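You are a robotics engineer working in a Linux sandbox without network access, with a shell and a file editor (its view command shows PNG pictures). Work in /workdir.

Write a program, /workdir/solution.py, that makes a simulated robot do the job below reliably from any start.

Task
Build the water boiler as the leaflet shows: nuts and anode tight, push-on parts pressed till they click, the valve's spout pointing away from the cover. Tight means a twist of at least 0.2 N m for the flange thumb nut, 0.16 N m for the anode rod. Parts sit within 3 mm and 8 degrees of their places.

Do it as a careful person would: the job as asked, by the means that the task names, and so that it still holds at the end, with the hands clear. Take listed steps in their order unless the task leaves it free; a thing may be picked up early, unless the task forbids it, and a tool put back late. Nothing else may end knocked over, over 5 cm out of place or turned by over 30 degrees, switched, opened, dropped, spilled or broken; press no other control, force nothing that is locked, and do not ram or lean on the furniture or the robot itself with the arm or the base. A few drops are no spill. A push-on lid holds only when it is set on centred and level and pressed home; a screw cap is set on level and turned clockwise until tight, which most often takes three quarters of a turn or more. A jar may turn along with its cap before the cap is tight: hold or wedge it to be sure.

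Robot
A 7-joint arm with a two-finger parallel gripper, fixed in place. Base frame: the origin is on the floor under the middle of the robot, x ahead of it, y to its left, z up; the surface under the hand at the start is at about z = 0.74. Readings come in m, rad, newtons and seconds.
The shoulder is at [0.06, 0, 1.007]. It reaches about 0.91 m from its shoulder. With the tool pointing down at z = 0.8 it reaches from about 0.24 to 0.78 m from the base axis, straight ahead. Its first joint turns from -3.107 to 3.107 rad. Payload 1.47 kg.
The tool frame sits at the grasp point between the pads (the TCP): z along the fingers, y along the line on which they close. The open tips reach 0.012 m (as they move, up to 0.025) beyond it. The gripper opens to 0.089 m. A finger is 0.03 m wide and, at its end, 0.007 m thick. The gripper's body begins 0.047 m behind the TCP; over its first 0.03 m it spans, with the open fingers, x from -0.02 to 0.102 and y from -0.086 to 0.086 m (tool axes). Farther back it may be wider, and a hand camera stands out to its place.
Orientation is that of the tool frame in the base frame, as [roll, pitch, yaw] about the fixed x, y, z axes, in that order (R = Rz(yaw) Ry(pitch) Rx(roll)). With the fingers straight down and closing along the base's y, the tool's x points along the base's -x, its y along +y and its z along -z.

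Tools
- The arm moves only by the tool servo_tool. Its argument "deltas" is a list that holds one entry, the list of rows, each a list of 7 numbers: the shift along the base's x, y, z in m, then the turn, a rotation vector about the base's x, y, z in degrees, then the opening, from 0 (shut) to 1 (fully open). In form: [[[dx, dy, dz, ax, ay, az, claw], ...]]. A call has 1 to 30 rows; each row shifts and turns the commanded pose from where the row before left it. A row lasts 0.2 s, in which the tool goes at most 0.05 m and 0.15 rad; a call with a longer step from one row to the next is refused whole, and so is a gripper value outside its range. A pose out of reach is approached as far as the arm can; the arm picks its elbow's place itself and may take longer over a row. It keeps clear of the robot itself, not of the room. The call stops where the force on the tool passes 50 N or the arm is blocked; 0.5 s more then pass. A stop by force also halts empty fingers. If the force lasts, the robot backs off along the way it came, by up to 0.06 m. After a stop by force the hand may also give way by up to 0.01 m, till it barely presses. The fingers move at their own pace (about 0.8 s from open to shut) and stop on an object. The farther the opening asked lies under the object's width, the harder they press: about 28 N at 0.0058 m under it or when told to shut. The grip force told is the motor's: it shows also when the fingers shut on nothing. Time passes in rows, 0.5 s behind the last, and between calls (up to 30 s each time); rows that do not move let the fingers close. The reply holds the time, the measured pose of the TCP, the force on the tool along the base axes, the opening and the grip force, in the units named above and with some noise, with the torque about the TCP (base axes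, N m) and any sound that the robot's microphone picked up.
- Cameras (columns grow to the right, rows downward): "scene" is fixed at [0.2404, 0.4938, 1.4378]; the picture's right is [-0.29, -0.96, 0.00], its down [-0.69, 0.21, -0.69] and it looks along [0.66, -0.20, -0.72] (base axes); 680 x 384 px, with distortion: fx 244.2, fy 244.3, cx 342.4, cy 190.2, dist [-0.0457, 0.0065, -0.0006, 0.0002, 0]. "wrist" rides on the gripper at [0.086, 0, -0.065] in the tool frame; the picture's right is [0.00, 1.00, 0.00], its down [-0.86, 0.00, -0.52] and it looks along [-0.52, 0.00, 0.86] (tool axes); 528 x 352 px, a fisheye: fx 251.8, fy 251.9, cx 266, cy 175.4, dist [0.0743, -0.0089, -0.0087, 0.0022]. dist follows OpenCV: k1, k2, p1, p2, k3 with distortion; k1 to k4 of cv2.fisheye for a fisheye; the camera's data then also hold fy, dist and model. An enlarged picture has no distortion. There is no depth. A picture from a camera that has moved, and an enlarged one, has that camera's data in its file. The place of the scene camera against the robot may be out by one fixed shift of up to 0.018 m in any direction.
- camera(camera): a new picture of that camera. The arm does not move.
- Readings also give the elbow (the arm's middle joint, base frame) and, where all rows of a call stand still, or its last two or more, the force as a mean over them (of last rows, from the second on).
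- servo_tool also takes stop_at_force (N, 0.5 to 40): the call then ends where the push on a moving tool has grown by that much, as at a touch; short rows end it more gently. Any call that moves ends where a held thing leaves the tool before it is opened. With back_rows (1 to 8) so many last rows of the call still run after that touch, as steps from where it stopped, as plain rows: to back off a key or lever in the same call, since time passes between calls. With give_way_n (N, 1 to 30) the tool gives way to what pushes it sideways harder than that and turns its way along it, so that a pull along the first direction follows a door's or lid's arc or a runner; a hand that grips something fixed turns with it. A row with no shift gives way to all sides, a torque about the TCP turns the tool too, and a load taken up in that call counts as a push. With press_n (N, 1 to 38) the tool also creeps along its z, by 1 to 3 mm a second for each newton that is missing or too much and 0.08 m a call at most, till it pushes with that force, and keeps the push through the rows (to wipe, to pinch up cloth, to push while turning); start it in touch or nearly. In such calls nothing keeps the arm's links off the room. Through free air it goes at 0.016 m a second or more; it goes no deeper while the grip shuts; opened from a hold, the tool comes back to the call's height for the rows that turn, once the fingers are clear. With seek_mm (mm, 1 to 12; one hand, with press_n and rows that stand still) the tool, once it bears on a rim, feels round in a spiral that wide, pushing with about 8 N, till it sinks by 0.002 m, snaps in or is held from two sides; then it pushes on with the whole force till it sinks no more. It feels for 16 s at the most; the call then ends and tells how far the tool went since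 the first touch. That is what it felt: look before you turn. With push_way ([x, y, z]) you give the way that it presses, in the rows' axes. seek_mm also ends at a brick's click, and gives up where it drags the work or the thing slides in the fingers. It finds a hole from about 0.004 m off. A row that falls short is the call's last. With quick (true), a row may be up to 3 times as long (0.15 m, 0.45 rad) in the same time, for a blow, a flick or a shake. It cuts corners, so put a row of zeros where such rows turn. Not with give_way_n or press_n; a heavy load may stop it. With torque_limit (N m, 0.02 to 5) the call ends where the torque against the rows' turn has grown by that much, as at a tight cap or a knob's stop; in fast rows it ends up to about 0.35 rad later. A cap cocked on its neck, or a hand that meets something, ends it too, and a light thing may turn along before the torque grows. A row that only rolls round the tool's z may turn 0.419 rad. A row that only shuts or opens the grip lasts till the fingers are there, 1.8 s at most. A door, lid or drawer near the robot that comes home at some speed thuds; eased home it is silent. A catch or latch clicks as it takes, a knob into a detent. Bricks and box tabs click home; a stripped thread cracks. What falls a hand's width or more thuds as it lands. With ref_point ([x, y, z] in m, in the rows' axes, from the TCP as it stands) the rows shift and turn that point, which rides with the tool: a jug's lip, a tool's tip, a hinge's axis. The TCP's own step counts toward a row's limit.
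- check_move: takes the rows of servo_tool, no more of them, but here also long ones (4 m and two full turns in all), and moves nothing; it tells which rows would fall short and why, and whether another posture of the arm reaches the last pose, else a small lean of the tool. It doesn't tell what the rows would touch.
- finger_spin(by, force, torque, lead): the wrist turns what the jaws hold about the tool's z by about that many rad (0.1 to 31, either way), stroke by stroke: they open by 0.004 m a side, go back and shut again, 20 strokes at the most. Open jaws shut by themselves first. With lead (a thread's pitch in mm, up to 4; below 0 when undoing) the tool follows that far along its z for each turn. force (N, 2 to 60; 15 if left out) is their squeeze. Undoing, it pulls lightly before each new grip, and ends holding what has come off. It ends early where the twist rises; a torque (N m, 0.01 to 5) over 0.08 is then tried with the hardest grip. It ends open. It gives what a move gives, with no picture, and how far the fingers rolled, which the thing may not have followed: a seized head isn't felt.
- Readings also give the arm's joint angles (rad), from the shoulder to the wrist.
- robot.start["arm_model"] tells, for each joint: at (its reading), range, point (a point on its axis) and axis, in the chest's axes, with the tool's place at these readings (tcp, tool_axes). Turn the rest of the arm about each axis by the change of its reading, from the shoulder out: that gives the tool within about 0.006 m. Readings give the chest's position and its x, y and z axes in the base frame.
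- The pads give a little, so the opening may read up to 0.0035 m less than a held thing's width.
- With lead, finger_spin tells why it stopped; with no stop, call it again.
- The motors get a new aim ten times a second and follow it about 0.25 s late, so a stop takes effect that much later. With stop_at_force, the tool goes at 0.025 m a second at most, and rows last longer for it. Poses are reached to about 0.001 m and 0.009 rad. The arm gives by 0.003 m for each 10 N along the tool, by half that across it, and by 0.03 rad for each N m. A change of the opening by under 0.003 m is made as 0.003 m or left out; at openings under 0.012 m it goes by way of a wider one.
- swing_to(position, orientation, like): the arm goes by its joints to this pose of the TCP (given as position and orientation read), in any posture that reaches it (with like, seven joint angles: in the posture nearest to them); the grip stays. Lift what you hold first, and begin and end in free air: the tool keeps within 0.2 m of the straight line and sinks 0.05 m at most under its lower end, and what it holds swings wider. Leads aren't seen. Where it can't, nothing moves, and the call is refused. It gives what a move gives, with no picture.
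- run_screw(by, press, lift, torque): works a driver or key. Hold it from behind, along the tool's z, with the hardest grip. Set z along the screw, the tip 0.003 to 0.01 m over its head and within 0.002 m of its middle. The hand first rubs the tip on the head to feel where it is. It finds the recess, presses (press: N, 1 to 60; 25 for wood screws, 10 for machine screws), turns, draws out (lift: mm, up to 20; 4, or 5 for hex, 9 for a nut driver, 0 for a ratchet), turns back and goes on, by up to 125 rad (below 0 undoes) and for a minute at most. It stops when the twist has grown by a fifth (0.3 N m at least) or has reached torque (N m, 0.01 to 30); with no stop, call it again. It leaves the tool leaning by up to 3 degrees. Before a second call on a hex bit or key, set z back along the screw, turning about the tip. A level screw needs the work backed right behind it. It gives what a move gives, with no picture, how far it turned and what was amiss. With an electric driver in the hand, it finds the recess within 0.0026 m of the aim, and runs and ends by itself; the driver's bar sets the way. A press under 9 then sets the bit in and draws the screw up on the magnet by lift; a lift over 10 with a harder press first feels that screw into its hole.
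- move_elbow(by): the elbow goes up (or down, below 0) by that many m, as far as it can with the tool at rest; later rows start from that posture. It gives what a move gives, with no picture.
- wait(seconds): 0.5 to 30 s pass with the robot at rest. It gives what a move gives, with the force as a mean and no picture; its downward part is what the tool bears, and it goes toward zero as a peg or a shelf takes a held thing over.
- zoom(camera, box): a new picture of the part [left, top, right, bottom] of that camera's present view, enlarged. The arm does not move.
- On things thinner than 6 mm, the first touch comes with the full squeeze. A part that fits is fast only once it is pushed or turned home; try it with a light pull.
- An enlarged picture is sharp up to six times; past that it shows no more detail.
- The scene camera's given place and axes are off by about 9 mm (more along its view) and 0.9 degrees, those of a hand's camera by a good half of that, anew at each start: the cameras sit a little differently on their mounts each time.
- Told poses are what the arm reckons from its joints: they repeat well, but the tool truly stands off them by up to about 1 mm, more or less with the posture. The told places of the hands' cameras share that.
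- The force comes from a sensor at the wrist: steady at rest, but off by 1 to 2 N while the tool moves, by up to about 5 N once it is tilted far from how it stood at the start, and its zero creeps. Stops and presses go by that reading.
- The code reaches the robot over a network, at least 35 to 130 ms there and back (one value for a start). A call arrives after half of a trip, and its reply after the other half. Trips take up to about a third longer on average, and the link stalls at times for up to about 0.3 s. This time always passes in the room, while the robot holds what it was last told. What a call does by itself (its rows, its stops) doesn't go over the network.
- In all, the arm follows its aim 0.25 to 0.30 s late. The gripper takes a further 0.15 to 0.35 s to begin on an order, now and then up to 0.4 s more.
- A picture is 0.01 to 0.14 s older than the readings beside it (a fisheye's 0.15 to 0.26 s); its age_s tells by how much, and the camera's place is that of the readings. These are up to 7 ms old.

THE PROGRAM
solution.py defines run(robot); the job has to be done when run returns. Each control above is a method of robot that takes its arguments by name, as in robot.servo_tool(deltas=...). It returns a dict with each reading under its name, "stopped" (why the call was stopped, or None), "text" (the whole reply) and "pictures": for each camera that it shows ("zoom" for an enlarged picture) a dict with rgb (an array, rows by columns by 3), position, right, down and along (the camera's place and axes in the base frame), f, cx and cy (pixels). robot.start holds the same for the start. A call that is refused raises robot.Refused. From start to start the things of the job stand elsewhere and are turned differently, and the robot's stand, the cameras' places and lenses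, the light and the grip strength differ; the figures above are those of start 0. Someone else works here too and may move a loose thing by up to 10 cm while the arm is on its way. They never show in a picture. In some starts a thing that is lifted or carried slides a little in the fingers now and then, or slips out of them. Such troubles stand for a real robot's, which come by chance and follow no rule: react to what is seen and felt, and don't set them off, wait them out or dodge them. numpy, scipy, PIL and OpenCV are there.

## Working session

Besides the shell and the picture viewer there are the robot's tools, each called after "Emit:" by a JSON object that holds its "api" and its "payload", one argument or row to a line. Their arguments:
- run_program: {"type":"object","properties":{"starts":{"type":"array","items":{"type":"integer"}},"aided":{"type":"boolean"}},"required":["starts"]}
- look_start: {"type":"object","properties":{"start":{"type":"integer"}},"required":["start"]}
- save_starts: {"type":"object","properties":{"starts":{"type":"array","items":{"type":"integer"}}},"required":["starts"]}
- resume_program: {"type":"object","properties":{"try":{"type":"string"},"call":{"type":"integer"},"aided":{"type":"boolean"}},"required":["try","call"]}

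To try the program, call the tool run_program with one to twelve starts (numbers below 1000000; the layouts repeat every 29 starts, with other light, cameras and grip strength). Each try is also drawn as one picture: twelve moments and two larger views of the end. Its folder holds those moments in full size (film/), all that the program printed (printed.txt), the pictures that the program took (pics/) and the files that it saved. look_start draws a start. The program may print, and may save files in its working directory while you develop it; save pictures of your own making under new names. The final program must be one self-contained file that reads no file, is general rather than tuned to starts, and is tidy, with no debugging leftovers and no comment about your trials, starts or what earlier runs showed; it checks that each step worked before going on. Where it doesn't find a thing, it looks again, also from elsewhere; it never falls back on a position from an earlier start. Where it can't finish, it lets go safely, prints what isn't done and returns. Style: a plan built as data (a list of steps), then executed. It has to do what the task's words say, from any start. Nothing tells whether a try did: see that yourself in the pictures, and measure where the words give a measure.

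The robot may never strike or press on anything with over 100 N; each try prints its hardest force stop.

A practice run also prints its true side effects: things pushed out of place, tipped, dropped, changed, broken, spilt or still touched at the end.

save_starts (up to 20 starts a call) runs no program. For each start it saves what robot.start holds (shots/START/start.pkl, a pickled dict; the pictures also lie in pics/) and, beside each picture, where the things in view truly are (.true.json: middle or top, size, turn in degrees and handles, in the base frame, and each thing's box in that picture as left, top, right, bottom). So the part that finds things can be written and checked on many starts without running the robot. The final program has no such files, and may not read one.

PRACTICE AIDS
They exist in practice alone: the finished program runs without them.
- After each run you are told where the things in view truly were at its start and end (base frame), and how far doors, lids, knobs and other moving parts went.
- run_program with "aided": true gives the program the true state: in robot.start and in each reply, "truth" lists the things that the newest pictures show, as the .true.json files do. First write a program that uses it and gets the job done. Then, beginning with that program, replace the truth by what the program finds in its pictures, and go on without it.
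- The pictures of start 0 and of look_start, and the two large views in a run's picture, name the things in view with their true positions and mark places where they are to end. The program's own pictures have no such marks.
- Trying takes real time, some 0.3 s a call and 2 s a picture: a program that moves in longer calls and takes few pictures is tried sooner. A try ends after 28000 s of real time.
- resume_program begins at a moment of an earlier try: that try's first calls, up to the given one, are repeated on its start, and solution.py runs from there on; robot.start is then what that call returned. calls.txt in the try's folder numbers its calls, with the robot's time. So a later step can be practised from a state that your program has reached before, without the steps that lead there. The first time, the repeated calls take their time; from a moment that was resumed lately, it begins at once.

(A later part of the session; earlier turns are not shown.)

View /workdir/v/a.png

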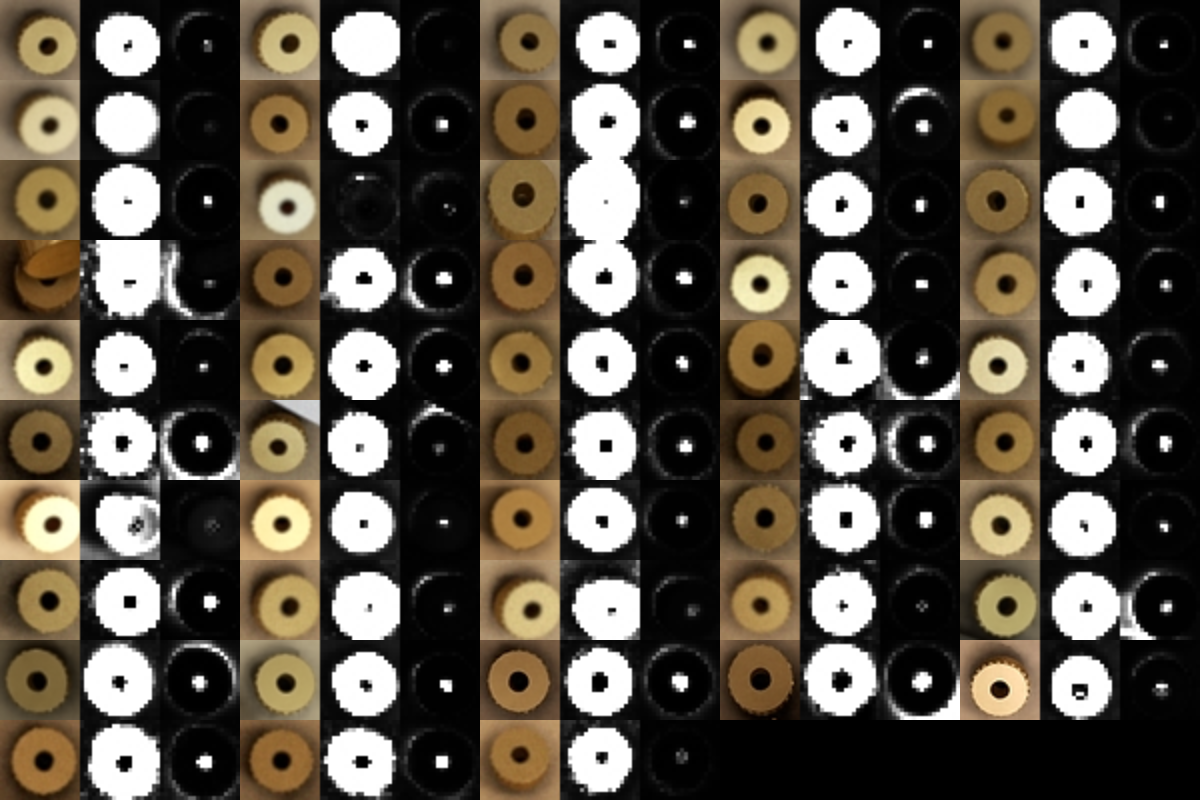

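```bash
cd /workdir && python3 - <<'E'
import re
p='src/30_fit.py'; s=open(p).read()
s=s.replace('''        best = functools.reduce(np.maximum, odds.values())
        return''','''        best = functools.reduce(np.maximum, odds.values())
        dark_spot = cv2.morphologyEx(tones[..., 0], cv2.MORPH_BLACKHAT, cv2.getStructuringElement(cv2.MORPH_ELLIPSE, (13, 13)))
        odds["hole"] = np.maximum(odds["hole"], best * np.clip(2.5 * dark_spot - 0.5, 0, 1))
        odds["brass"] = np.maximum(odds["brass"], 0.4 * odds["white"])  # glare bleaches brass
        return''')
open(p,'w').write(s)
p='src/60_find.py'; s=open(p).read()
s=s.replace('''        likely = cv2.filter2D(layers[0], -1, spun) * (off_table < 0.7 * size)
        cells = np.argwhere(likely[::stride, ::stride] > 0.05) * stride''','''        likely = cv2.filter2D(layers[0], -1, spun) * (off_table < 0.7 * size)
        cells = np.argwhere(likely[::stride, ::stride] > 0.02) * stride''')
s=s.replace('''        scores = np.zeros((len(cells), len(yaws)))
        for k, yaw in enumerate(yaws):
            for layer, (_, _, probes, weights) in zip(layers, patches):
                steps = np.rint(probes @ turn(z=yaw)[:2, :2].T / self.CELL).astype(int) @ [self.SIZE[1], 1]
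                scores[:, k] += layer.take((cells @ [self.SIZE[1], 1])[:, None] + steps, mode="clip") @ weights
''','''        scores = np.ones((len(cells), len(yaws)))
        for k, yaw in enumerate(yaws):
            for layer, patch in zip(layers, patches):
                steps = np.rint(patch.probes @ turn(z=yaw)[:2, :2].T / self.CELL).astype(int) @ [self.SIZE[1], 1]
                shown = layer.take((cells @ [self.SIZE[1], 1])[:, None] + steps, mode="clip") @ patch.signs
                scores[:, k] *= np.maximum(0.95 * shown + 0.05, 0.02) ** patch.weight
''')
s=s.replace("layers = [self.layer(colour, floor + z) for colour, z, _, _ in patches]","layers = [self.layer(patch.colour, floor + patch.height) for patch in patches]")
s=s.replace('''@functools.lru_cache(maxsize=None)
def pattern(kind, rest):
    """A lying thing from above: its patches, the largest of them spun round, its pose at them, and its turns.

    A patch is (colour, height, probes, weights). Probes with a weight below zero lie just outside
    the patch, where its colour should end.
    """''','''@dataclass
class Patch:
    """An area of one colour. Probes with a sign below zero lie just outside it, where the colour should end."""
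    colour: str
    height: float
    probes: np.ndarray
    signs: np.ndarray
    weight: float


@functools.lru_cache(maxsize=None)
def pattern(kind, rest):
    """A lying thing from above: its patches, the largest of them spun round, its pose at them, and its turns."""''')
s=s.replace("masks = [mask for mask in masks if mask.sum() * (axis[1] - axis[0]) ** 2 > 30 * MM ** 2]","masks = [mask for mask in masks if mask.sum() * (axis[1] - axis[0]) ** 2 > 30 * MM ** 2 and heights[mask].mean() < 0.14]")
s=s.replace("patches.append((colour, heights[mask].mean(), probes, np.repeat([weight, -0.8 * weight], 60)[:len(probes)] / 60))","patches.append(Patch(colour, heights[mask].mean(), probes, np.repeat([1, -0.8], 60)[:len(probes)] / 60, weight))")
s=s.replace("radii = np.rint(norm(patches[0][2])","radii = np.rint(norm(patches[0].probes)")
s=s.replace("spun = (np.bincount(radii, patches[0][3], rings.max() + 1)","spun = (np.bincount(radii, np.maximum(patches[0].signs, -1 / 120), rings.max() + 1)")
s=s.replace("if share > max(0.3, 0.6 * shown[0][0])]","if share > max(0.15, 0.6 * shown[0][0])]")
open(p,'w').write(s)
p='ex/det.py'; s=open(p).read()
s=s.replace("for g in G[:n+4]]","for g in G if g[0]>.45*G[0][0]]")
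open(p,'w').write(s)
E
python3 ex/det.py
```

```text
    tank   leafle cover  elemen rack   stand  thermo gasket blueco redcol anodec anode  valve  knob   pipeca lamp   bush   nut   
 0  82/24  78/34  83/23  90/15  75/29  20/17  79/ 0  91/57  89/ 0  89/ 0  77/28  38/34! 82/36  96/47  91/48  82/ 0  84/ 0  74/71  16
 7  76/15  52/27  77/38  70/39  72/33  23/19  76/ 0  76/51  84/ 0  79/ 0  74/27  34/27  79/46  89/38  89/27  79/ 0  61/ 0  67/ 0! 17
10  86/14  74/48  79/38  88/28  72/30  71/18  79/ 0  93/64  86/ 0  85/ 0  81/49  33/28! 89/47  92/55  90/26  84/ 0  86/ 0  75/73! 15
21  81/22  67/20  76/31  91/ 0  69/29  14/10  78/ 0  90/71  83/ 0  84/ 0  81/25  33/28  81/42  93/33  90/19  82/ 0  81/ 0  69/64  17
 1  85/27  74/29  90/45  91/18  77/35  31/18  88/ 0  92/60  87/ 0  87/ 0  78/30  37/32  83/50  95/45  89/24  88/ 0  83/ 0  79/78! 16
 4  87/22  79/69  87/31  80/19  83/36  19/18  85/ 0  78/37  87/ 0  84/ 0  78/18  33/28  78/45  94/56  90/17  89/ 0  79/ 0  64/53  16
 8  86/31  74/32  77/33  90/ 0  71/35  13/ 9  82/ 0  91/51  90/ 0  88/ 0  81/53  33/33  79/43  83/32  83/40  84/ 0  85/ 0  79/71  15
13  83/22  86/33  71/25  86/ 3  75/41  11/ 9  81/ 0  94/34  86/ 0  81/ 0  72/24  41/38  78/30  83/48  84/32  82/ 0  70/ 0  82/74! 15
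18  83/31  86/31  67/49  90/28  61/13  17/14  74/ 0  83/53  59/26  74/ 0  57/34  40/37  65/38  78/60  62/45  73/ 0  64/ 0! 73/66! 14
19  78/26  68/30  88/58  91/ 0  61/31  18/11  69/24  86/67  80/ 0  85/ 0  74/55  35/31  68/48  73/60  76/34  79/ 0  68/ 0  77/76  15
22  78/21  82/25  90/42  91/ 0  20/14  18/15  69/17  89/63  89/ 0  81/ 0  72/24  30/27  75/30  88/65  31/29  82/ 0  78/ 0  78/78! 14
23  81/39  64/37  73/29  58/ 7  73/36  32/22  72/ 0  85/62  84/ 0  73/ 0  72/25  31/29  75/50  72/33  85/36  67/ 0  67/52! 67/67! 16
24  82/11  77/54  75/26  89/ 0  64/21  22/13  77/ 0  92/56  90/ 0  84/ 0  82/46  29/25! 80/34  92/30  83/52  84/ 0  81/ 0  75/69  15
25  72/48  86/35  80/33  71/14  76/34  13/ 5  67/ 0  89/28  72/ 0  81/ 0  72/25  46/41  73/27  80/38  80/25  74/ 0  77/43  77/69  17
27  88/ 0  81/33  90/34  95/19  87/44  14/ 5  90/ 0  96/65  92/ 0  90/ 0  85/36  46/43! 90/36  95/63  94/45  92/ 0  89/ 0  86/84! 15
28  77/29  78/28  89/36  92/19  76/67  28/16  85/22  92/41  90/ 0  87/ 0  86/28  53/34! 83/27  91/56  89/26  86/ 0  76/46  76/76! 15
```

```bash
cd /workdir && rm -f v/a.png && python3 ex/crops.py anode zinc,brass,steel 60 1 && python3 -c "
import cv2
a=cv2.imread('v/a.png'); cv2.imwrite('v/a.png',cv2.resize(a,None,fx=1.2,fy=1.2)); print(a.shape)"
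```

```text
(80, 1280, 3)
```

View /workdir/v/a.png

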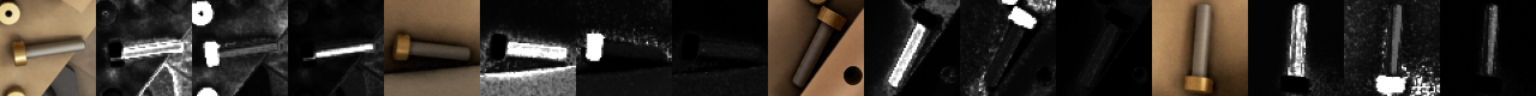

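```bash
cd /workdir && rm -f v/a.png && python3 - <<'E'
exec(open('/workdir/dev.py').read())
ims=[]
for s in (0,10,24,27):
    D,P,T=tiles(s); V=TopView(P); c,reg=table_outline(V)
    t=[t for t in D['truth'].values() if t['name']=='anode rod'][0]; print(t)
    for g in V.guesses('anode',(84.6,0),.74,reg,3):
        po,q=measure(P,'anode',g[1],[],5); print(g[0],apply(g[1],SHAPES['anode'].middle),heading(g[1][:3,2])/DEG,apply(po,SHAPES['anode'].middle),q)
        c=apply(po,SHAPES['anode'].middle); p=sorted([p for p in P if p.holds(p.project(c),20)],key=lambda p:norm(p.eye-c))[0]; u=np.int32(p.project(c))*3
        ims.append(cv2.getRectSubPix(draw(p,[(SHAPES['anode'],po)],3),(330,330),tuple(map(float,u))))
print([(p.colour,p.height,p.weight) for p in pattern('anode',(84.6,0))[0]])
mont(ims,'v/a.png',4)
E
```

```text
{'name': 'anode rod', 'centre': [0.269, -0.249, 0.749], 'size': [0.029, 0.029, 0.089], 'yaw': -129.0, 'tilt': 80, 'foot_top_z': [0.724, 0.773]}
0.37023662960088155 [0.9885 0.2568 0.7516] -86.08695652173913 [0.991  0.256  0.7516] 0.5111928304172673
0.3478765041626595 [ 0.9745 -0.3692  0.7516] -86.08695652173913 [ 0.9761 -0.3714  0.7516] 0.292888017641067
0.3418086512206461 [0.9945 0.6108 0.7516] -86.08695652173913 [1.0012 0.6085 0.7517] 0.3125277567266797
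{'name': 'anode rod', 'centre': [0.303, -0.38, 0.751], 'size': [0.029, 0.029, 0.089], 'yaw': 163.0, 'tilt': 85, 'foot_top_z': [0.73, 0.772]}
0.3219825061701596 [ 0.9566 -0.7249  0.7516] -23.478260869565243 [ 0.959  -0.7264  0.7516] 0.23359601822243456
0.28865211333025326 [ 0.9724 -0.1548  0.7516] -70.43478260869566 [ 0.9708 -0.151   0.7515] 0.35000670100439735
0.28830413440219227 [ 0.6065 -0.757   0.7516] 101.7391304347826 [ 0.607  -0.7576  0.7516] 0.27647588179967497
{'name': 'anode rod', 'centre': [0.553, -0.053, 0.752], 'size': [0.029, 0.029, 0.089], 'yaw': -171.0, 'tilt': 85, 'foot_top_z': [0.729, 0.774]}
0.3755513475174698 [ 0.5745 -0.7268  0.7516] 86.08695652173913 [ 0.5763 -0.7264  0.7515] 0.174608392220893
0.34065943480786676 [ 0.7795 -0.711   0.7516] 78.26086956521738 [ 0.7845 -0.7163  0.7517] 0.18761921768076717
0.3325521218480513 [ 0.6035 -0.7248  0.7516] 93.91304347826086 [ 0.6056 -0.7237  0.7515] 0.2627288861034781
{'name': 'anode rod', 'centre': [0.611, -0.235, 0.752], 'size': [0.029, 0.029, 0.089], 'yaw': 66.0, 'tilt': 85, 'foot_top_z': [0.731, 0.772]}
0.37557028541624193 [ 1.0125 -0.4692  0.7516] -86.08695652173913 [ 1.0162 -0.4681  0.7505] 0.38590984134498285
0.36975401425931853 [0.9325 0.3248 0.7516] -86.08695652173913 [0.9352 0.3251 0.7516] 0.49917230153722425
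0.3358265025171139 [ 1.0124 -0.4108  0.7516] -70.43478260869566 [ 1.0144 -0.4136  0.7516] 0.38128937465457796
[(np.str_('zinc'), np.float64(0.016435456064895323), np.float64(0.6270231466793558)), (np.str_('brass'), np.float64(0.02545087421015295), np.float64(0.37297685332064423))]
```

```bash
cd /workdir && python3 - <<'E'
p='src/60_find.py'; s=open(p).read()
s=s.replace("patches, spun, anchor, yaws = pattern(kind, rest)","patches, anchor, yaws = pattern(kind, rest)")
s=s.replace('''        likely = cv2.filter2D(layers[0], -1, spun) * (off_table < 0.7 * size)
''','''        likely = np.float32(off_table < 0.7 * size)
        for layer, patch in zip(layers, patches):
            likely *= np.maximum(cv2.filter2D(layer, -1, patch.spun()), 0.002) ** float(patch.weight)
''')
s=s.replace('''    weight: float

''','''    weight: float

    def spun(self):
        """The patch as a filter, averaged over all turns."""
        radii = np.rint(norm(self.probes) / TopView.CELL).astype(int)
        rings = np.rint(np.hypot(*np.mgrid[-radii.max():radii.max() + 1, -radii.max():radii.max() + 1])).astype(int)
        return (np.bincount(radii, self.signs, rings.max() + 1) / np.maximum(np.bincount(rings.ravel()), 1))[rings]

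''')
s=s[:s.index("    radii = np.rint(norm(patches[0].probes)")]+"    return patches, shift(*-centre) @ pose, yaws\n"+s[s.index("\n\ndef table_tint"):]
s=s.replace("its patches, the largest of them spun round, its pose at them, and its turns","its patches, its pose at them, and the turns that are worth trying")
open(p,'w').write(s)
E
python3 ex/det.py
```

```text
    tank   leafle cover  elemen rack   stand  thermo gasket blueco redcol anodec anode  valve  knob   pipeca lamp   bush   nut   
 0  82/24  78/34  83/23  90/15  75/29  32/18  11/11! 91/57  89/ 0  89/ 0  77/28  80/30  82/36  96/47  91/48  82/ 0  84/ 0  74/68  18
 7  76/11  52/27  77/38  70/39  72/33  23/19  16/16! 76/51  84/ 0  79/ 0  74/27  69/36  79/46  89/38  89/27  79/ 0  61/ 0   0/ 0! 19
10  86/14  74/48  79/38  88/28  72/30  71/18  26/24! 93/64  86/ 0  85/ 0  81/49  73/57  89/47  92/55  90/26  84/ 0  86/ 0  73/45! 17
21  81/22  67/20  76/31  91/ 0  69/29  14/11  16/15! 90/71  83/ 0  84/ 0  81/25  75/27  81/42  93/38  90/19  82/ 0  81/ 0  69/33  19
 1  85/27  74/29  90/45  91/18  77/35  18/11  33/28! 92/60  87/ 0  87/ 0  78/30  91/36  83/50  95/45  89/24  88/ 0  83/ 0  78/56  17
 4  87/22  79/69  87/31  80/19  83/36  19/18  85/24  78/37  87/ 0  84/ 0  78/18  56/33  78/45  94/56  90/17  89/ 0  79/ 0  72/53  17
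 8  86/31  74/32  77/33  90/ 0  71/35  24/14  21/20! 91/51  90/ 0  88/ 0  81/53  33/33  79/43  83/36  83/40  84/ 0  85/ 0  79/71  16
13  83/22  86/33  71/25  86/ 3  75/41   9/ 9  81/ 0  94/34  86/ 0  81/ 0  72/24  72/41  78/30  83/48  88/23  82/ 0  70/ 0  74/55  16
18  83/31  86/31  67/49  90/28  61/13  18/17  22/22! 83/53  59/26  74/ 0  57/34  61/39  65/45  78/60  62/35  73/ 0  64/ 0! 66/53  17
19  78/26  68/30  88/58  91/ 0  61/31  19/ 9  24/24! 86/67  80/ 0  85/ 0  74/55  75/36  68/48  73/63  76/34  79/40  68/ 0  77/45  17
22  78/21  82/25  90/42  91/ 0  20/14  18/15  18/17! 89/63  89/ 0  81/ 0  72/24  42/27  75/30  88/65  31/29  82/17  78/ 0  78/37! 17
23  81/39  64/37  73/29  58/ 7  73/36  32/22  22/21! 85/62  84/ 0  73/ 0  72/25  74/47  75/50  72/33  85/36  67/ 0  67/52! 67/51  18
24  82/11  77/54  75/26  89/ 0  64/21  22/12  28/27! 92/56  90/ 0  84/ 0  82/46  84/29  80/31  92/30  83/52  84/ 0  81/62  75/34  17
25  72/48  86/35  80/33  71/14  76/34  13/ 5  67/ 0  89/28  72/ 0  81/ 0  72/25  71/46  73/27  80/38  80/25  74/ 0  77/43  73/ 9  19
27  88/ 0  81/33  90/34  95/19  87/44  26/ 5  29/20! 96/65  92/ 0  90/ 0  85/36  94/43  90/36  95/63  94/43  92/21  89/ 0  84/56  17
28  77/29  78/28  89/36  92/19  76/67  28/15  84/22  92/41  90/ 0  87/ 0  86/28  81/34  83/27  91/56  89/26  86/ 0  76/45  76/50  18
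```

```bash
cd /workdir && sed -i 's/likely\[::stride, ::stride\] > 0.02) \* stride/likely[::stride, ::stride] > 0.003) * stride/' src/60_find.py && sed -i "s#'leaflet/white')#'leaflet/white','nut/hole')#" ex/col.py && python3 ex/det.py >/dev/null && python3 ex/col.py && python3 ex/det.py
```

```text
# ---------------------------------------------------------------- colours

# Mean brightness, yellowness and redness (see Picture.tones), then the lower triangle of their spread.
COLOURS = {
    "black": (3.67, -0.24, -0.11, 0.34, -0.02, 0.06, -0.02, 0.03, 0.03),
    "blue": (4.27, -0.86, -0.56, 0.29, 0.01, 0.07, -0.02, 0.09, 0.04),
    "brass": (4.82, 0.23, 0.05, 0.34, -0.1, 0.07, -0.07, 0.03, 0.03),
    "brown": (3.75, 0.02, 0.34, 0.41, 0.0, 0.07, -0.04, 0.03, 0.06),
    "copper": (4.35, 0.21, 0.41, 0.26, -0.06, 0.09, -0.07, 0.07, 0.04),
    "floor": (4.82, -0.15, -0.08, 0.21, -0.01, 0.02, -0.01, 0.0, 0.02),
    "green": (4.61, 0.15, -0.65, 0.33, -0.04, 0.04, -0.04, -0.02, 0.09),
    "grey": (4.77, -0.29, -0.16, 0.28, -0.02, 0.03, -0.02, 0.02, 0.02),
    "hole": (3.13, -0.07, 0.06, 0.51, 0.1, 0.17, 0.03, 0.13, 0.07),
    "orange": (4.71, 0.55, 0.38, 0.27, -0.08, 0.15, -0.08, 0.05, 0.04),
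    "red": (3.93, -0.16, 0.93, 0.31, -0.03, 0.05, -0.09, -0.03, 0.11),
    "steel": (5.22, -0.27, -0.15, 0.24, -0.01, 0.03, -0.01, 0.01, 0.02),
    "table": (4.82, -0.01, 0.0, 0.26, -0.02, 0.03, -0.02, 0.01, 0.02),
    "white": (5.23, -0.23, -0.13, 0.23, -0.02, 0.03, -0.02, 0.02, 0.02),
    "wood": (4.8, 0.07, 0.07, 0.3, -0.04, 0.04, -0.04, 0.02, 0.02),
    "zinc": (4.69, -0.16, -0.11, 0.32, -0.04, 0.04, -0.03, 0.02, 0.02),
}



    tank   leafle cover  elemen rack   stand  thermo gasket blueco redcol anodec anode  valve  knob   pipeca lamp   bush   nut   
 0  82/24  78/31  83/18  90/15  75/29  26/18  21/13! 91/57  89/ 0  89/ 0  77/28  34/30! 82/36  96/46  91/44  82/48  84/ 0  74/71  17
 7  76/ 9  52/23  77/38  74/29  72/33  25/21  19/19! 76/58  84/ 0  79/ 0  74/27  69/29  79/16  89/33  89/22  79/33  59/ 0  32/30! 19
10  86/23  48/39  79/36  88/ 0  72/36  80/20  23/20! 93/68  86/ 0  85/ 0  81/47  70/36  89/22  92/71  90/31  84/45  86/ 0  73/42! 16
21  81/18  73/61  76/27  91/17  69/52  16/11  17/16! 90/10  83/ 0  84/ 0  81/25  78/27  81/48  93/38  92/19  82/26  81/ 0  69/40  18
 1  85/27  74/31  85/45  91/15  77/33  15/15  36/35! 92/62  87/ 0  87/ 0  78/39  90/40  83/50  95/28  89/40  88/44  83/ 0  78/53  16
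 4  87/22  79/69  87/18  81/ 7  83/50  13/12  85/24  78/46  87/ 0  84/ 0  78/20  55/34  78/16  94/57  90/ 0  89/38  79/ 0  74/50  16
 8  86/22  74/26  77/33  90/35  71/34  20/19  23/23! 91/51  90/ 0  88/ 0  81/53  75/33  79/32  83/43  83/40  85/37  85/ 0  79/47  17
13  83/25  86/78  71/25  86/15  75/41  12/12  22/20! 93/31  86/ 0  81/ 0  72/24  72/41  78/21  83/27  88/53  82/36  70/ 0  74/55  17
18  83/31  86/39  67/49  90/24  62/32  19/ 0  23/23! 83/57  59/ 0  74/ 0  57/34  61/40  65/30  78/43  62/34  73/44  64/ 0! 66/53  16
19  79/24  69/38  87/37  91/ 0  62/32  16/10  16/16! 86/70  80/ 0  85/ 0  73/34  75/39  69/49  73/56  76/26  81/37  68/ 0  77/46  17
22  78/16  82/34  90/48  90/ 0  21/20  20/19   8/ 8! 90/59  89/ 0  81/ 0  72/24  78/27  75/29  88/65  82/31  82/38  78/ 0  78/41  16
23  81/53  64/37  73/24  58/13  73/36  23/16  23/23! 85/62  84/ 0  73/ 0  72/24  74/35  75/50  72/43  85/16  67/46  67/ 0! 67/49  17
24  82/23  77/28  76/33  89/ 0  75/28  21/15  21/17! 92/37  90/ 0  84/ 0  82/45  84/39  80/27  92/24  83/26  84/35  81/ 0  75/44  16
25  72/48  86/34  80/22  71/ 2  76/47  17/14  22/20! 89/20  72/ 0  81/ 0  72/25  71/46  73/27  80/33  80/28  74/53  77/ 0  73/46  17
27  88/33  81/36  90/33  95/17  87/40  26/20  23/20! 96/65  92/ 0  90/ 0  85/36  94/46  90/36  95/63  94/49  92/53  89/ 0  84/56  17
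28  77/29  78/72  89/39  92/ 8  76/67  22/19  84/26  92/42  90/ 0  87/ 0  86/28  81/33  82/27  91/ 0  89/58  86/39  76/ 0  76/45  17
```

```bash
cd /workdir && python3 - <<'E'
p='src/60_find.py'; s=open(p).read()
s=s.replace("likely *= np.maximum(cv2.filter2D(layer, -1, patch.spun()), 0.002) ** float(patch.weight)","likely *= np.clip(cv2.filter2D(layer, -1, patch.spun()), 0.02, 1) ** float(patch.weight)")
s=s.replace("> 0.003) * stride","> 0.15) * stride")
a=s.index("    def spun(self):"); b=s.index("@functools.lru_cache(maxsize=None)\ndef pattern")
s=s[:a]+'''    def spun(self):
        """A filter that gives about 1 where the patch shows, however it is turned."""
        radii = np.rint(norm(self.probes[self.signs > 0]) / TopView.CELL).astype(int)
        rings = np.rint(np.hypot(*np.mgrid[-radii.max():radii.max() + 1, -radii.max():radii.max() + 1])).astype(int)
        spun = (np.bincount(radii, minlength=rings.max() + 1) / np.maximum(np.bincount(rings.ravel()), 1))[rings]
        return spun * spun.sum() / (spun ** 2).sum() / (self.area / TopView.CELL ** 2)


'''+s[b:]
s=s.replace("    signs: np.ndarray\n    weight: float\n","    signs: np.ndarray\n    area: float\n    weight: float\n")
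s=s.replace("patches.append(Patch(colour, heights[mask].mean(), probes, np.repeat([1, -0.8], 60)[:len(probes)] / 60, weight))","signs = np.repeat([1, -0.8], 60)[:len(probes)] / 60\n        patches.append(Patch(colour, heights[mask].mean(), probes, signs, mask.sum() * (axis[1] - axis[0]) ** 2, weight))")
open(p,'w').write(s)
E
python3 ex/det.py
```

```text
    tank   leafle cover  elemen rack   stand  thermo gasket blueco redcol anodec anode  valve  knob   pipeca lamp   bush   nut   
 0  82/24  78/31  83/18  90/15  75/29  26/18  21/21! 91/57  89/ 0  89/ 0  77/28  34/29! 82/36  96/46  91/44  82/48  84/ 0  74/71  17
 7  76/15  52/23  77/49  74/29  72/33  25/21  20/19! 76/58  84/ 0  79/ 0  74/27  30/27  79/16  89/33  89/22  79/33  59/ 0  67/32! 18
10  86/23  48/39  79/36  88/ 0  72/36  80/20  79/ 0  93/54  86/ 0  85/ 0  81/47  73/26  89/22  92/71  90/31  84/45  86/ 0  73/42! 16
21  81/18  73/61  76/27  91/17  69/52  16/11  17/16! 90/ 0  83/ 0  84/ 0  81/25  27/27  81/48  93/38  92/19  82/26  81/ 0  69/64  18
 1  85/27  74/31  85/45  91/15  77/33  15/15  35/18! 92/62  87/ 0  87/ 0  78/39  31/31  83/50  95/28  89/40  88/44  83/ 0  79/78! 17
 4  87/22  79/69  87/18  81/ 7  83/50  13/12  85/24  78/46  87/ 0  84/ 0  78/20  55/34  78/16  94/57  90/ 0  89/38  79/ 0  74/50  15
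 8  86/22  74/26  77/33  90/35  71/34  20/19  23/23! 91/52  90/ 0  88/ 0  81/53  37/33  79/32  83/43  83/40  85/37  85/ 0  79/68  16
13  83/25  86/78  71/25  86/15  75/41  12/12  22/20! 93/31  86/ 0  81/ 0  72/24  41/39  78/21  83/27  88/53  82/36  70/ 0  82/74! 16
18  83/31  86/39  67/27  90/24  62/32  19/ 0  24/23! 83/57  59/ 0  74/ 0  57/34  37/33  65/53  78/43  62/34  73/44  64/ 0! 73/66! 16
19  79/24  69/38  87/37  91/ 0  62/32  16/10  25/16! 86/34  80/ 0  85/ 0  73/34  75/39  69/49  73/56  76/26  81/37  68/ 0  77/46  16
22  78/16  82/34  90/48  90/ 0  17/14  20/19  18/17! 90/59  89/ 0  81/ 0  72/24  26/24  75/29  88/65  82/31  82/38  78/ 0  78/78! 16
23  81/53  64/37  73/24  58/13  73/36  23/16  22/22! 85/62  84/ 0  73/ 0  72/24  37/35  75/50  72/43  85/16  67/46  67/ 0! 67/67! 17
24  82/23  77/28  76/33  89/ 0  75/28  21/15  77/ 0  92/61  90/ 0  84/ 0  82/45  38/29! 80/33  92/24  83/26  84/35  81/ 0  75/69  16
25  72/48  86/34  80/22  71/ 2  76/47  17/14  67/23  89/20  72/ 0  81/ 0  72/25  71/46  73/27  80/33  80/28  74/53  77/ 0  73/46  17
27  88/33  81/36  90/31  95/17  87/40  26/20  23/22! 96/65  92/ 0  90/ 0  85/36  46/42! 90/36  95/63  94/54  92/53  89/ 0  86/84! 16
28  77/29  78/72  89/39  92/ 8  76/67  22/19  85/25  92/42  90/ 0  87/ 0  86/28  33/32! 82/27  91/ 0  89/58  86/39  76/ 0  76/76! 16
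```

```bash
cd /workdir && rm -f v/a.png && python3 - <<'E'
exec(open('/workdir/dev.py').read())
F=pickle.load(open('data/found.pkl','rb'))
D,P,T=tiles(0); V=TopView(P); c,reg=table_outline(V)
for k,po in F[0]:
    if k in('tank','leaflet','cover','element','rack'): V.explain(SHAPES[k],po)
ims=[]
for kind,rest in(('thermostat',(90,0)),('anode',(84.6,0))):
    pa,an,yaws=pattern(kind,rest); L=1
    for p in pa:
        l=V.layer(p.colour,.74+p.height); f=cv2.filter2D(l,-1,p.spun()); L=L*np.clip(f,.02,1)**p.weight; print(kind,p.colour,p.height,p.weight,p.area,p.spun().sum())
        if p is pa[0]: ims.append(l)
    ims.append(L); print((L*(reg<25)>.9).sum(),(L*(reg<25)>.7).sum())
mont([cv2.cvtColor(np.uint8(255*i[::-1,::-1])[120:620,150:900],cv2.COLOR_GRAY2BGR) for i in ims],'v/a.png',2)
E
```

```text
thermostat copper 0.020345349691287776 0.33528600490719984 0.0006314827292587529 3.6197067515024903
thermostat grey 0.03254681281794067 0.3341197891827559 0.0006270974325277894 10.931183958757387
thermostat steel 0.02146378360419354 0.20721229686142706 0.0002411913202029959 56.3243251524783
thermostat grey 0.03696057561944162 0.12338190904861726 8.551328625378945e-05 63.00146984582981
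9450 12968
anode zinc 0.016435456064895323 0.6270231466793558 0.0011973353638712375 2.063555927673942
anode brass 0.02545087421015295 0.37297685332064423 0.000423655086175821 10.595986448674935
20529 35570
```

View /workdir/v/a.png

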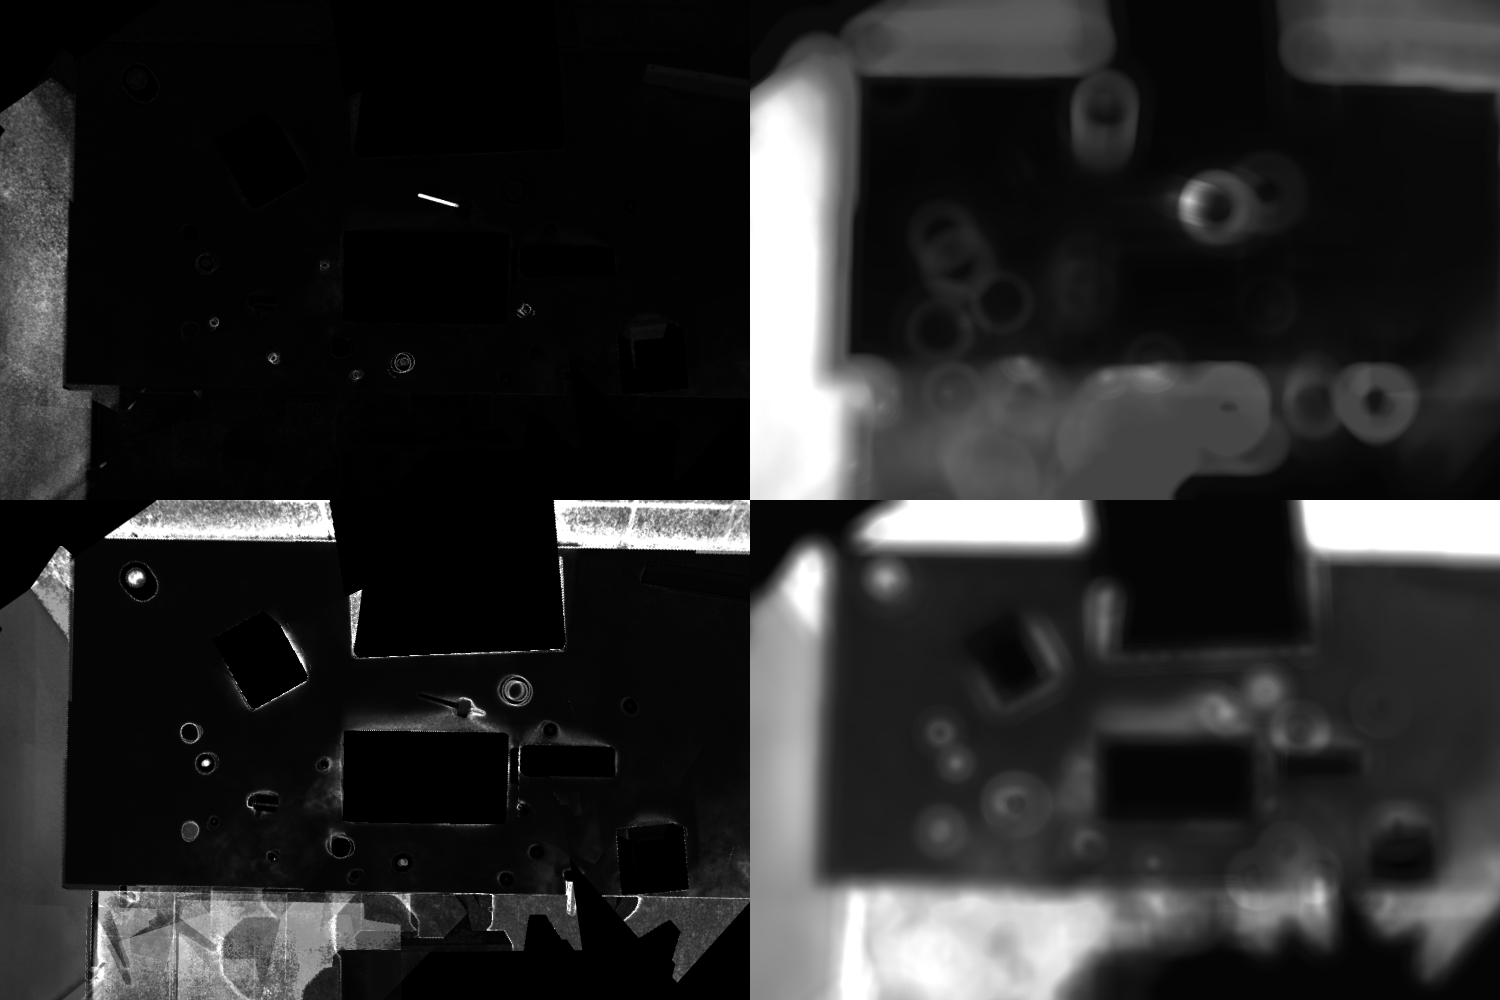

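```bash
cd /workdir && python3 - <<'E'
p='src/60_find.py'; s=open(p).read()
a=s.index("    def guesses(self"); b=s.index("def table_tint")
s=s[:a]+'''    def guesses(self, kind, rest, floor, area, count):
        """The likeliest poses in the area of a thing that lies in some way at height floor, each with its score."""
        patches, anchor, yaws = pattern(kind, rest)
        size = SHAPES[kind].reach / self.CELL
        stride = max(1, int(size / 20))
        layers = [self.layer(patch.colour, floor + patch.height) for patch in patches]
        likely = (cv2.blur(layers[0], (2 * stride + 1,) * 2) * area)[::stride, ::stride]
        cells = np.argwhere(likely > 0.2)
        cells = cells[np.argsort(-likely[tuple(cells.T)])[:30000]] * stride
        index = cells @ [self.SIZE[1], 1]

        def score(index, yaw, every):
            product = 1.0
            for layer, patch in zip(layers, patches):
                steps = np.rint(patch.probes[::every] @ turn(z=yaw)[:2, :2].T / self.CELL).astype(int) @ [self.SIZE[1], 1]
                shown = layer.take(index[:, None] + steps, mode="clip") @ patch.signs[::every] * every
                product = product * np.maximum(0.95 * shown + 0.05, 0.02) ** patch.weight
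            return product

        scores = np.zeros((len(cells), len(yaws)))
        for k, yaw in enumerate(yaws):
            best = np.argsort(-score(index, yaw, 6))[:10000 // len(yaws)]
            scores[best, k] = score(index[best], yaw, 1)
        if kind == "leaflet":
            scores *= np.abs(wrap(yaws - heading(self.place(cells).T)[:, None])) < 40 * DEG
        found = []
        while len(found) < count and scores.size and scores.max() > 0.12:
            best, k = np.unravel_index(scores.argmax(), scores.shape)
            found.append((scores[best, k], standing_at(*self.place(cells[best]), floor, yaws[k]) @ anchor))
            near = norm(cells - cells[best]) < max(0.6 * size, 8)
            scores[np.ix_(near, np.abs(wrap(yaws - yaws[k])) < 2)] = 0
        return found


@dataclass
class Patch:
    """An area of one colour. Probes with a sign below zero lie just outside it, where the colour should end."""
    colour: str
    height: float
    probes: np.ndarray
    signs: np.ndarray
    weight: float


@functools.lru_cache(maxsize=None)
def pattern(kind, rest):
    """A lying thing from above: its patches, its pose at them, and the turns that are worth trying."""
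    shape, pose = SHAPES[kind], resting(kind, rest)
    axis, step = np.linspace(*(1.15 * shape.reach + 10 * MM) * np.array([-1, 1]), 121, retstep=True)
    flat = np.stack(np.meshgrid(axis, axis, indexing="ij"), -1).reshape(-1, 2)
    rays = unit(np.c_[flat, np.full(len(flat), -20.0)])
    far, which = shape.cast(pose, 20 * UP, rays)
    heights = np.where(which < 0, 0, 20 + np.minimum(far, 30) * rays[:, 2])
    colours = np.array([s.colour for s in shape.solids] + [""])[which]
    bands = np.rint((heights - np.median(heights[which >= 0])) / 0.04)
    masks = sorted(((colours == c) & (bands == b) for c, b in sorted(set(zip(colours, bands))) if c), key=np.sum, reverse=True)
    masks = [mask for mask in masks if mask.sum() * step ** 2 > 30 * MM ** 2 and heights[mask].mean() < 0.14]

    def depth(mask):
        return ndimage.distance_transform_edt(mask.reshape(121, 121)).ravel() * step

    deepest = flat[depth(masks[0]) > 0.8 * depth(masks[0]).max()]
    centre = deepest[norm(deepest - deepest.mean(0)).argmin()]
    chance, patches = np.random.default_rng(0), []
    for mask in masks:
        colour, weight = colours[mask][0], mask.sum() ** 0.5 / sum(m.sum() ** 0.5 for m in masks)
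        round_it = (depth(~mask) > 2 * MM) & (depth(~mask) < 6 * MM + 0.1 * shape.reach) & (colours != colour)
        probes = np.vstack([chance.choice(flat[m], 60) for m in (mask, round_it) if m.any()]) - centre
        patches.append(Patch(colour, heights[mask].mean(), probes, np.repeat([1, -0.8], 60)[:len(probes)] / 60, weight))
    turned = rest[0] % 180 or kind == "valve" or any(isinstance(s, Block) for s in shape.solids)
    yaws = np.linspace(0, 2 * np.pi, int(np.clip(shape.reach / MM, 20, 72)) if turned else 1, endpoint=False)
    return patches, shift(*-centre) @ pose, yaws


'''+s[b:]
s=s.replace('''"""The corners of the table top, and for each cell how many cells it lies off the table."""''','''"""The corners of the table top, and the cells on it or just beside it."""''')
s=s.replace("cv2.distanceTransform(beyond, cv2.DIST_L2, 3)","cv2.distanceTransform(beyond, cv2.DIST_L2, 3) < 0.03 / view.CELL")
open(p,'w').write(s)
E
python3 ex/det.py
```

```text
    tank   leafle cover  elemen rack   stand  thermo gasket blueco redcol anodec anode  valve  knob   pipeca lamp   bush   nut   
 0  82/17  74/33  83/18  90/ 3  75/29  24/19  80/22  91/54  89/ 0  89/ 0  77/28  77/57! 82/36  96/47  91/44  82/48  85/ 0  73/44  14
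 7  77/14  62/52  77/24  74/13  72/33  25/ 0  76/19  76/37  83/ 0  79/ 0  74/27  67/32  78/16  89/57  89/27  82/33  59/ 0  32/31! 15
10  86/15  64/53  81/38  88/ 0  72/34  80/ 0  77/ 0  93/19  86/ 0  85/ 0  81/47  73/38  89/26  92/71  90/31  85/45  86/ 0  73/47! 14
21  81/16  73/65  76/22  91/ 8  70/52  16/12  77/17  91/30  83/ 0  85/ 0  81/23  77/28  80/48  93/27  92/20  82/26  81/ 0  68/40  14
 4  87/25  81/35  87/29  80/ 6  83/51  16/13  86/24  77/12  87/ 0  84/ 0  78/20  53/33  77/16  94/56  90/33  89/38  83/ 0  62/46! 11
 1  85/29  74/34  85/43  91/ 0  78/35  15/14  88/18  92/34  87/ 0  87/ 0  78/39  90/40  84/50  95/31  89/23  88/44  83/ 0  75/52  12
 8  85/24  74/32  77/33  90/ 0  71/36  18/14  82/24  91/75  89/ 0  88/ 0  81/53  75/33  80/56  83/58  83/40  85/37  85/ 0  80/47  13
13  83/23  86/82  71/25  86/ 4  75/44  12/12  82/22  94/25  86/ 0  80/ 0  72/24  72/35  77/52  83/27  88/42  82/36  70/ 0  73/55  13
18  83/30  86/33  67/40  90/22  62/33  17/ 0  75/25  83/32  61/ 0  71/ 0  57/34  59/46  67/46  78/43  62/34  70/44  62/ 0! 66/53  12
19  79/36  69/42  87/36  91/ 0  61/31  17/16  73/23  86/29  81/ 0  85/ 0  73/34  76/41  68/49  73/65  76/20  79/37  69/ 0  77/45  12
22  78/24  82/24  90/28  91/ 0  19/16  21/19  78/22  90/60  89/ 0  81/ 0  72/24  79/30  78/50  88/65  82/33  83/38  78/ 0  78/40  12
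23  81/53  53/37  73/24  62/ 6  73/36  19/18  69/23  85/66  84/ 0  74/ 0  72/26  75/38  75/50  72/43  85/53  65/46  65/ 0! 67/50! 13
24  83/20  77/35  75/33  89/ 0  75/29  20/16  76/ 0  93/42  89/ 0  85/ 0  82/45  85/37  80/27  92/21  83/39  84/35  81/ 0  73/45  12
25  81/28  65/21  78/22  70/ 2  76/47  19/10  66/23  91/11  74/ 0  81/ 0  72/25  70/44  74/27  80/33  80/35  74/53  78/ 0  75/47  13
27  88/32  52/39  90/43  95/ 0  87/44  26/20  90/23  96/65  92/ 0  90/ 0  85/36  94/60  90/36  95/58  94/47  92/53  89/ 0  84/57  14
28  77/27  79/42  89/36  92/ 8  76/67  23/22  84/24  92/52  90/ 0  87/ 0  86/28  81/34  83/27  91/ 0  89/56  85/39  75/ 0  75/44  13
```

```bash
cd /workdir && rm -f v/a.png && python3 ex/show.py 7 10 4 18 23 27 && echo ok
```

```text
ok
```

View /workdir/v/a.png

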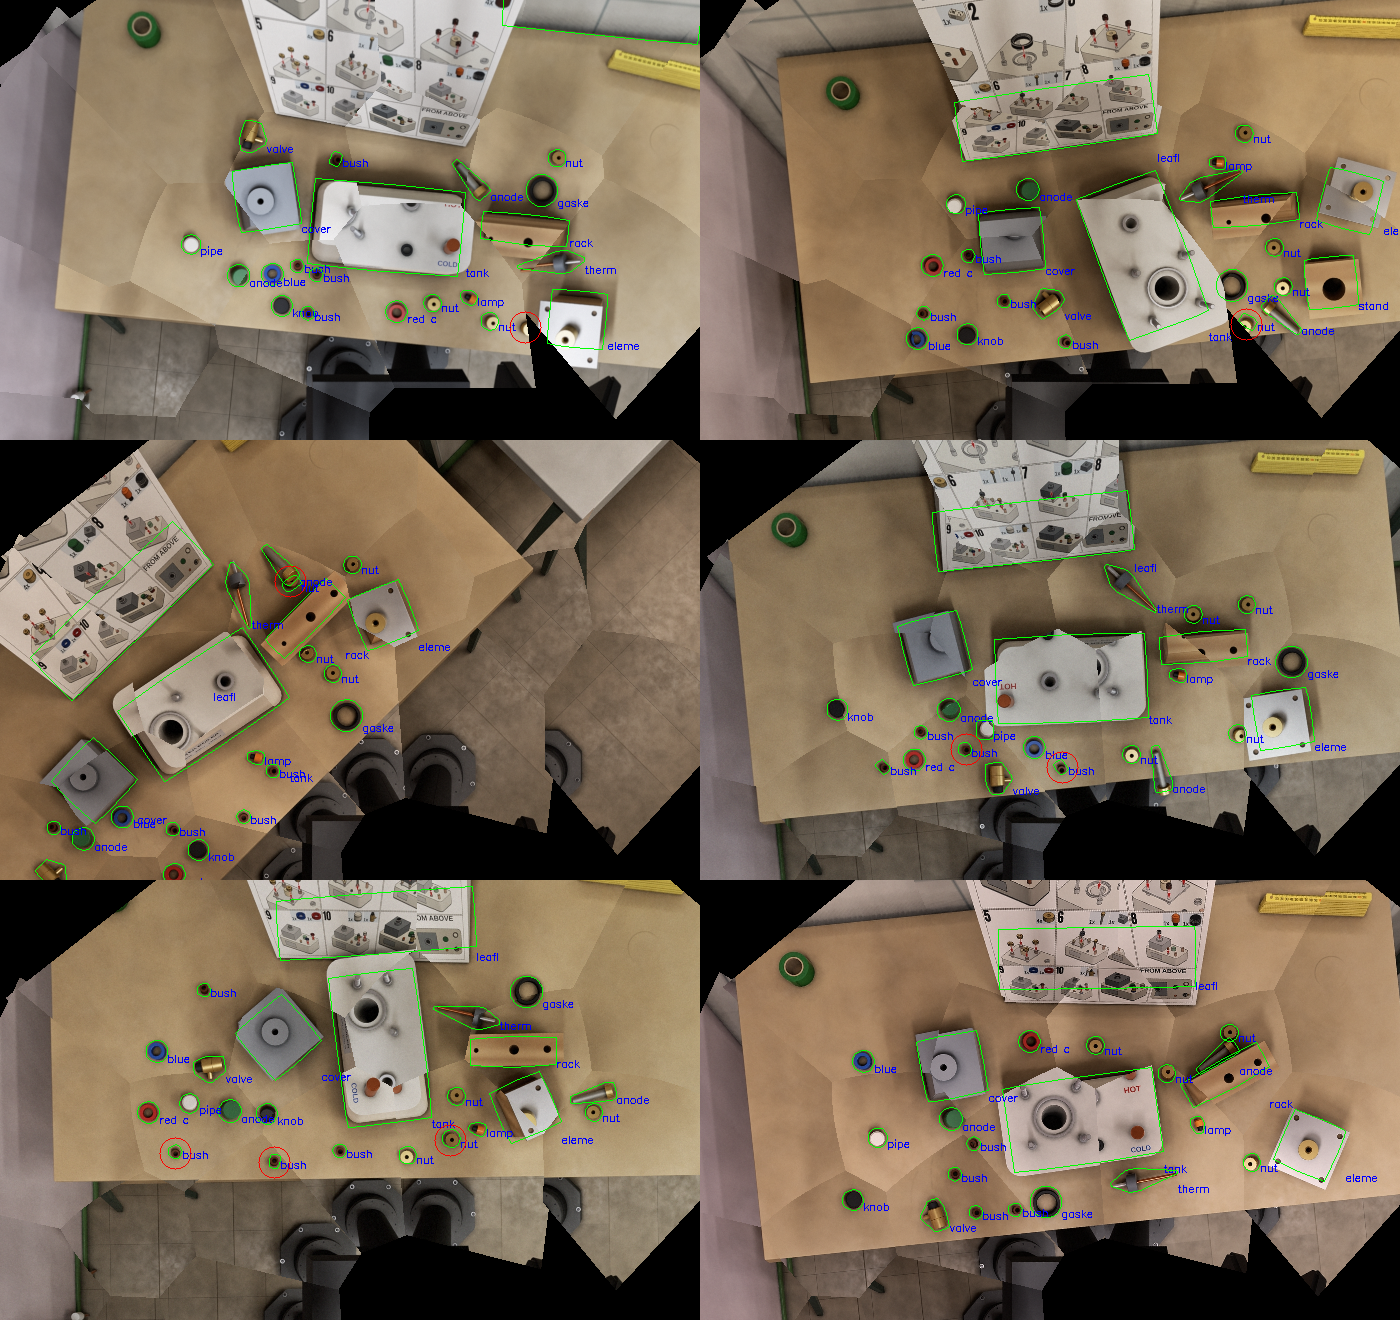

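```bash
cd /workdir && rm -f v/a.png && python3 - <<'E'
p='src/20_parts.py'; s=open(p).read()
s=s.replace('''place=turn(y=25 * DEG))),''','''place=turn(y=25 * DEG)),
                     Block("table", (-14, -211, 0), (-0.5, 211, 0.1))),''')
open(p,'w').write(s)
p='src/30_fit.py'; s=open(p).read()
s=s.replace('''for s in shape.solids] + [""])''','''for s in shape.solids] + ["table"])''')
open(p,'w').write(s)
E
python3 - <<'E'
exec(open('/workdir/dev.py').read())
F=pickle.load(open('data/found.pkl','rb'))
for s in ALL:
    D,P,T=tiles(s); V=TopView(P); c,reg=table_outline(V); V.explain(SHAPES['tank'],T)
    out=[]
    for g in V.guesses('leaflet',(0,0),.74,reg,2):
        po,q=measure(P,'leaflet',g[1],[(SHAPES['tank'],T)],10); out.append('%.2f %.2f %s %.1f'%(g[0],q,(inverse(g[1])@po)[:2,3].round(3),heading(po[:3,0])/DEG))
    print(s,out,heading(c[1]-c[0])/DEG)
D,P,T=tiles(22); V=TopView(P); c,reg=table_outline(V)
for k,po in F[22]:
    if k in('tank','leaflet','cover','element'): V.explain(SHAPES[k],po)
pa,an,yaws=pattern('rack',(0,0)); ims=[V.layer(p.colour,.74+p.height) for p in pa]; print([(p.colour,p.weight) for p in pa])
for g in V.guesses('rack',(0,0),.74,reg,4): print(g[0],g[1][:3,3],heading(g[1][:3,0])/DEG,measure(P,'rack',g[1],[],8)[1])
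mont([cv2.cvtColor(np.uint8(255*i[::-1,::-1])[120:620,150:900],cv2.COLOR_GRAY2BGR) for i in ims],'v/a.png',2)
E
```

```text
0 ['0.66 0.92 [ 0.011 -0.001] 2.4', '0.37 0.21 [-0.003 -0.011] -45.0'] -1.307344068213026
7 ['0.64 0.78 [0.005 0.006] -9.7', '0.40 0.17 [0.014 0.005] -40.2'] -5.647084508333347
10 ['0.62 0.76 [0.006 0.006] 8.2', '0.37 0.09 [0.001 0.009] -50.4'] -84.02421062887787
21 ['0.46 0.85 [ 0.014 -0.004] 49.4', '0.36 0.74 [ 0.018 -0.006] 137.7'] -42.738540965051655
1 ['0.68 0.94 [ 0.002 -0.003] 41.4', '0.43 0.19 [-0.001 -0.01 ] -14.9'] -51.18239620389078
4 ['0.57 0.93 [ 0.013 -0.008] 44.2', '0.32 0.24 [-0.008 -0.002] 10.8'] -45.24381962110807
8 ['0.66 0.86 [ 0.004 -0.003] 2.0', '0.40 0.33 [-0.021 -0.006] -24.2'] -0.09533817919764602
13 ['0.57 0.93 [ 0.01  -0.005] 50.0', '0.32 0.05 [ 0.022 -0.003] 124.7'] -42.84421798072404
18 ['0.62 0.93 [0.005 0.006] 6.4', '0.36 0.22 [ 0.016 -0.004] -33.5'] -83.81825977548743
19 ['0.53 0.81 [ 0.011 -0.003] -1.6', '0.28 0.23 [-0.01  -0.001] -32.1'] -86.98721051404118
22 ['0.62 0.93 [0.008 0.012] -5.8', '0.35 0.27 [0.006 0.003] 33.3'] -3.9583577141791584
23 ['0.55 0.88 [0.009 0.006] -1.6', '0.36 0.22 [-0.014 -0.007] 107.5'] -89.29092888108376
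24 ['0.64 0.88 [0.007 0.003] 14.0', '0.39 0.22 [0.002 0.005] -25.2'] -84.63584420877208
25 ['0.67 0.94 [0.01  0.011] 50.8', '0.35 0.19 [-0.013 -0.002] -5.3'] -39.805571242975454
27 ['0.61 0.89 [ 0.01  -0.003] -0.9', '0.39 0.39 [ 0.002 -0.005] 35.3'] -84.11755070577453
28 ['0.65 0.91 [0.009 0.005] 53.6', '0.32 0.15 [-0.002 -0.004] 15.4'] -42.95458389633584
[(np.str_('wood'), np.float64(0.8368308405291884)), (np.str_('hole'), np.float64(0.16316915947081162))]
0.4555752153198187 [0.8653 0.5187 0.74  ] -45.000000000000014 0.05989477396889759
0.43081370257354296 [0.68   0.1059 0.74  ] -90.00000000000001 0.2065352251283889
0.423381155403925 [0.8788 0.4416 0.74  ] 100.0 0.19128849731057193
0.4167622113138237 [0.6772 0.2064 0.74  ] -80.00000000000003 0.1767418057168232
```

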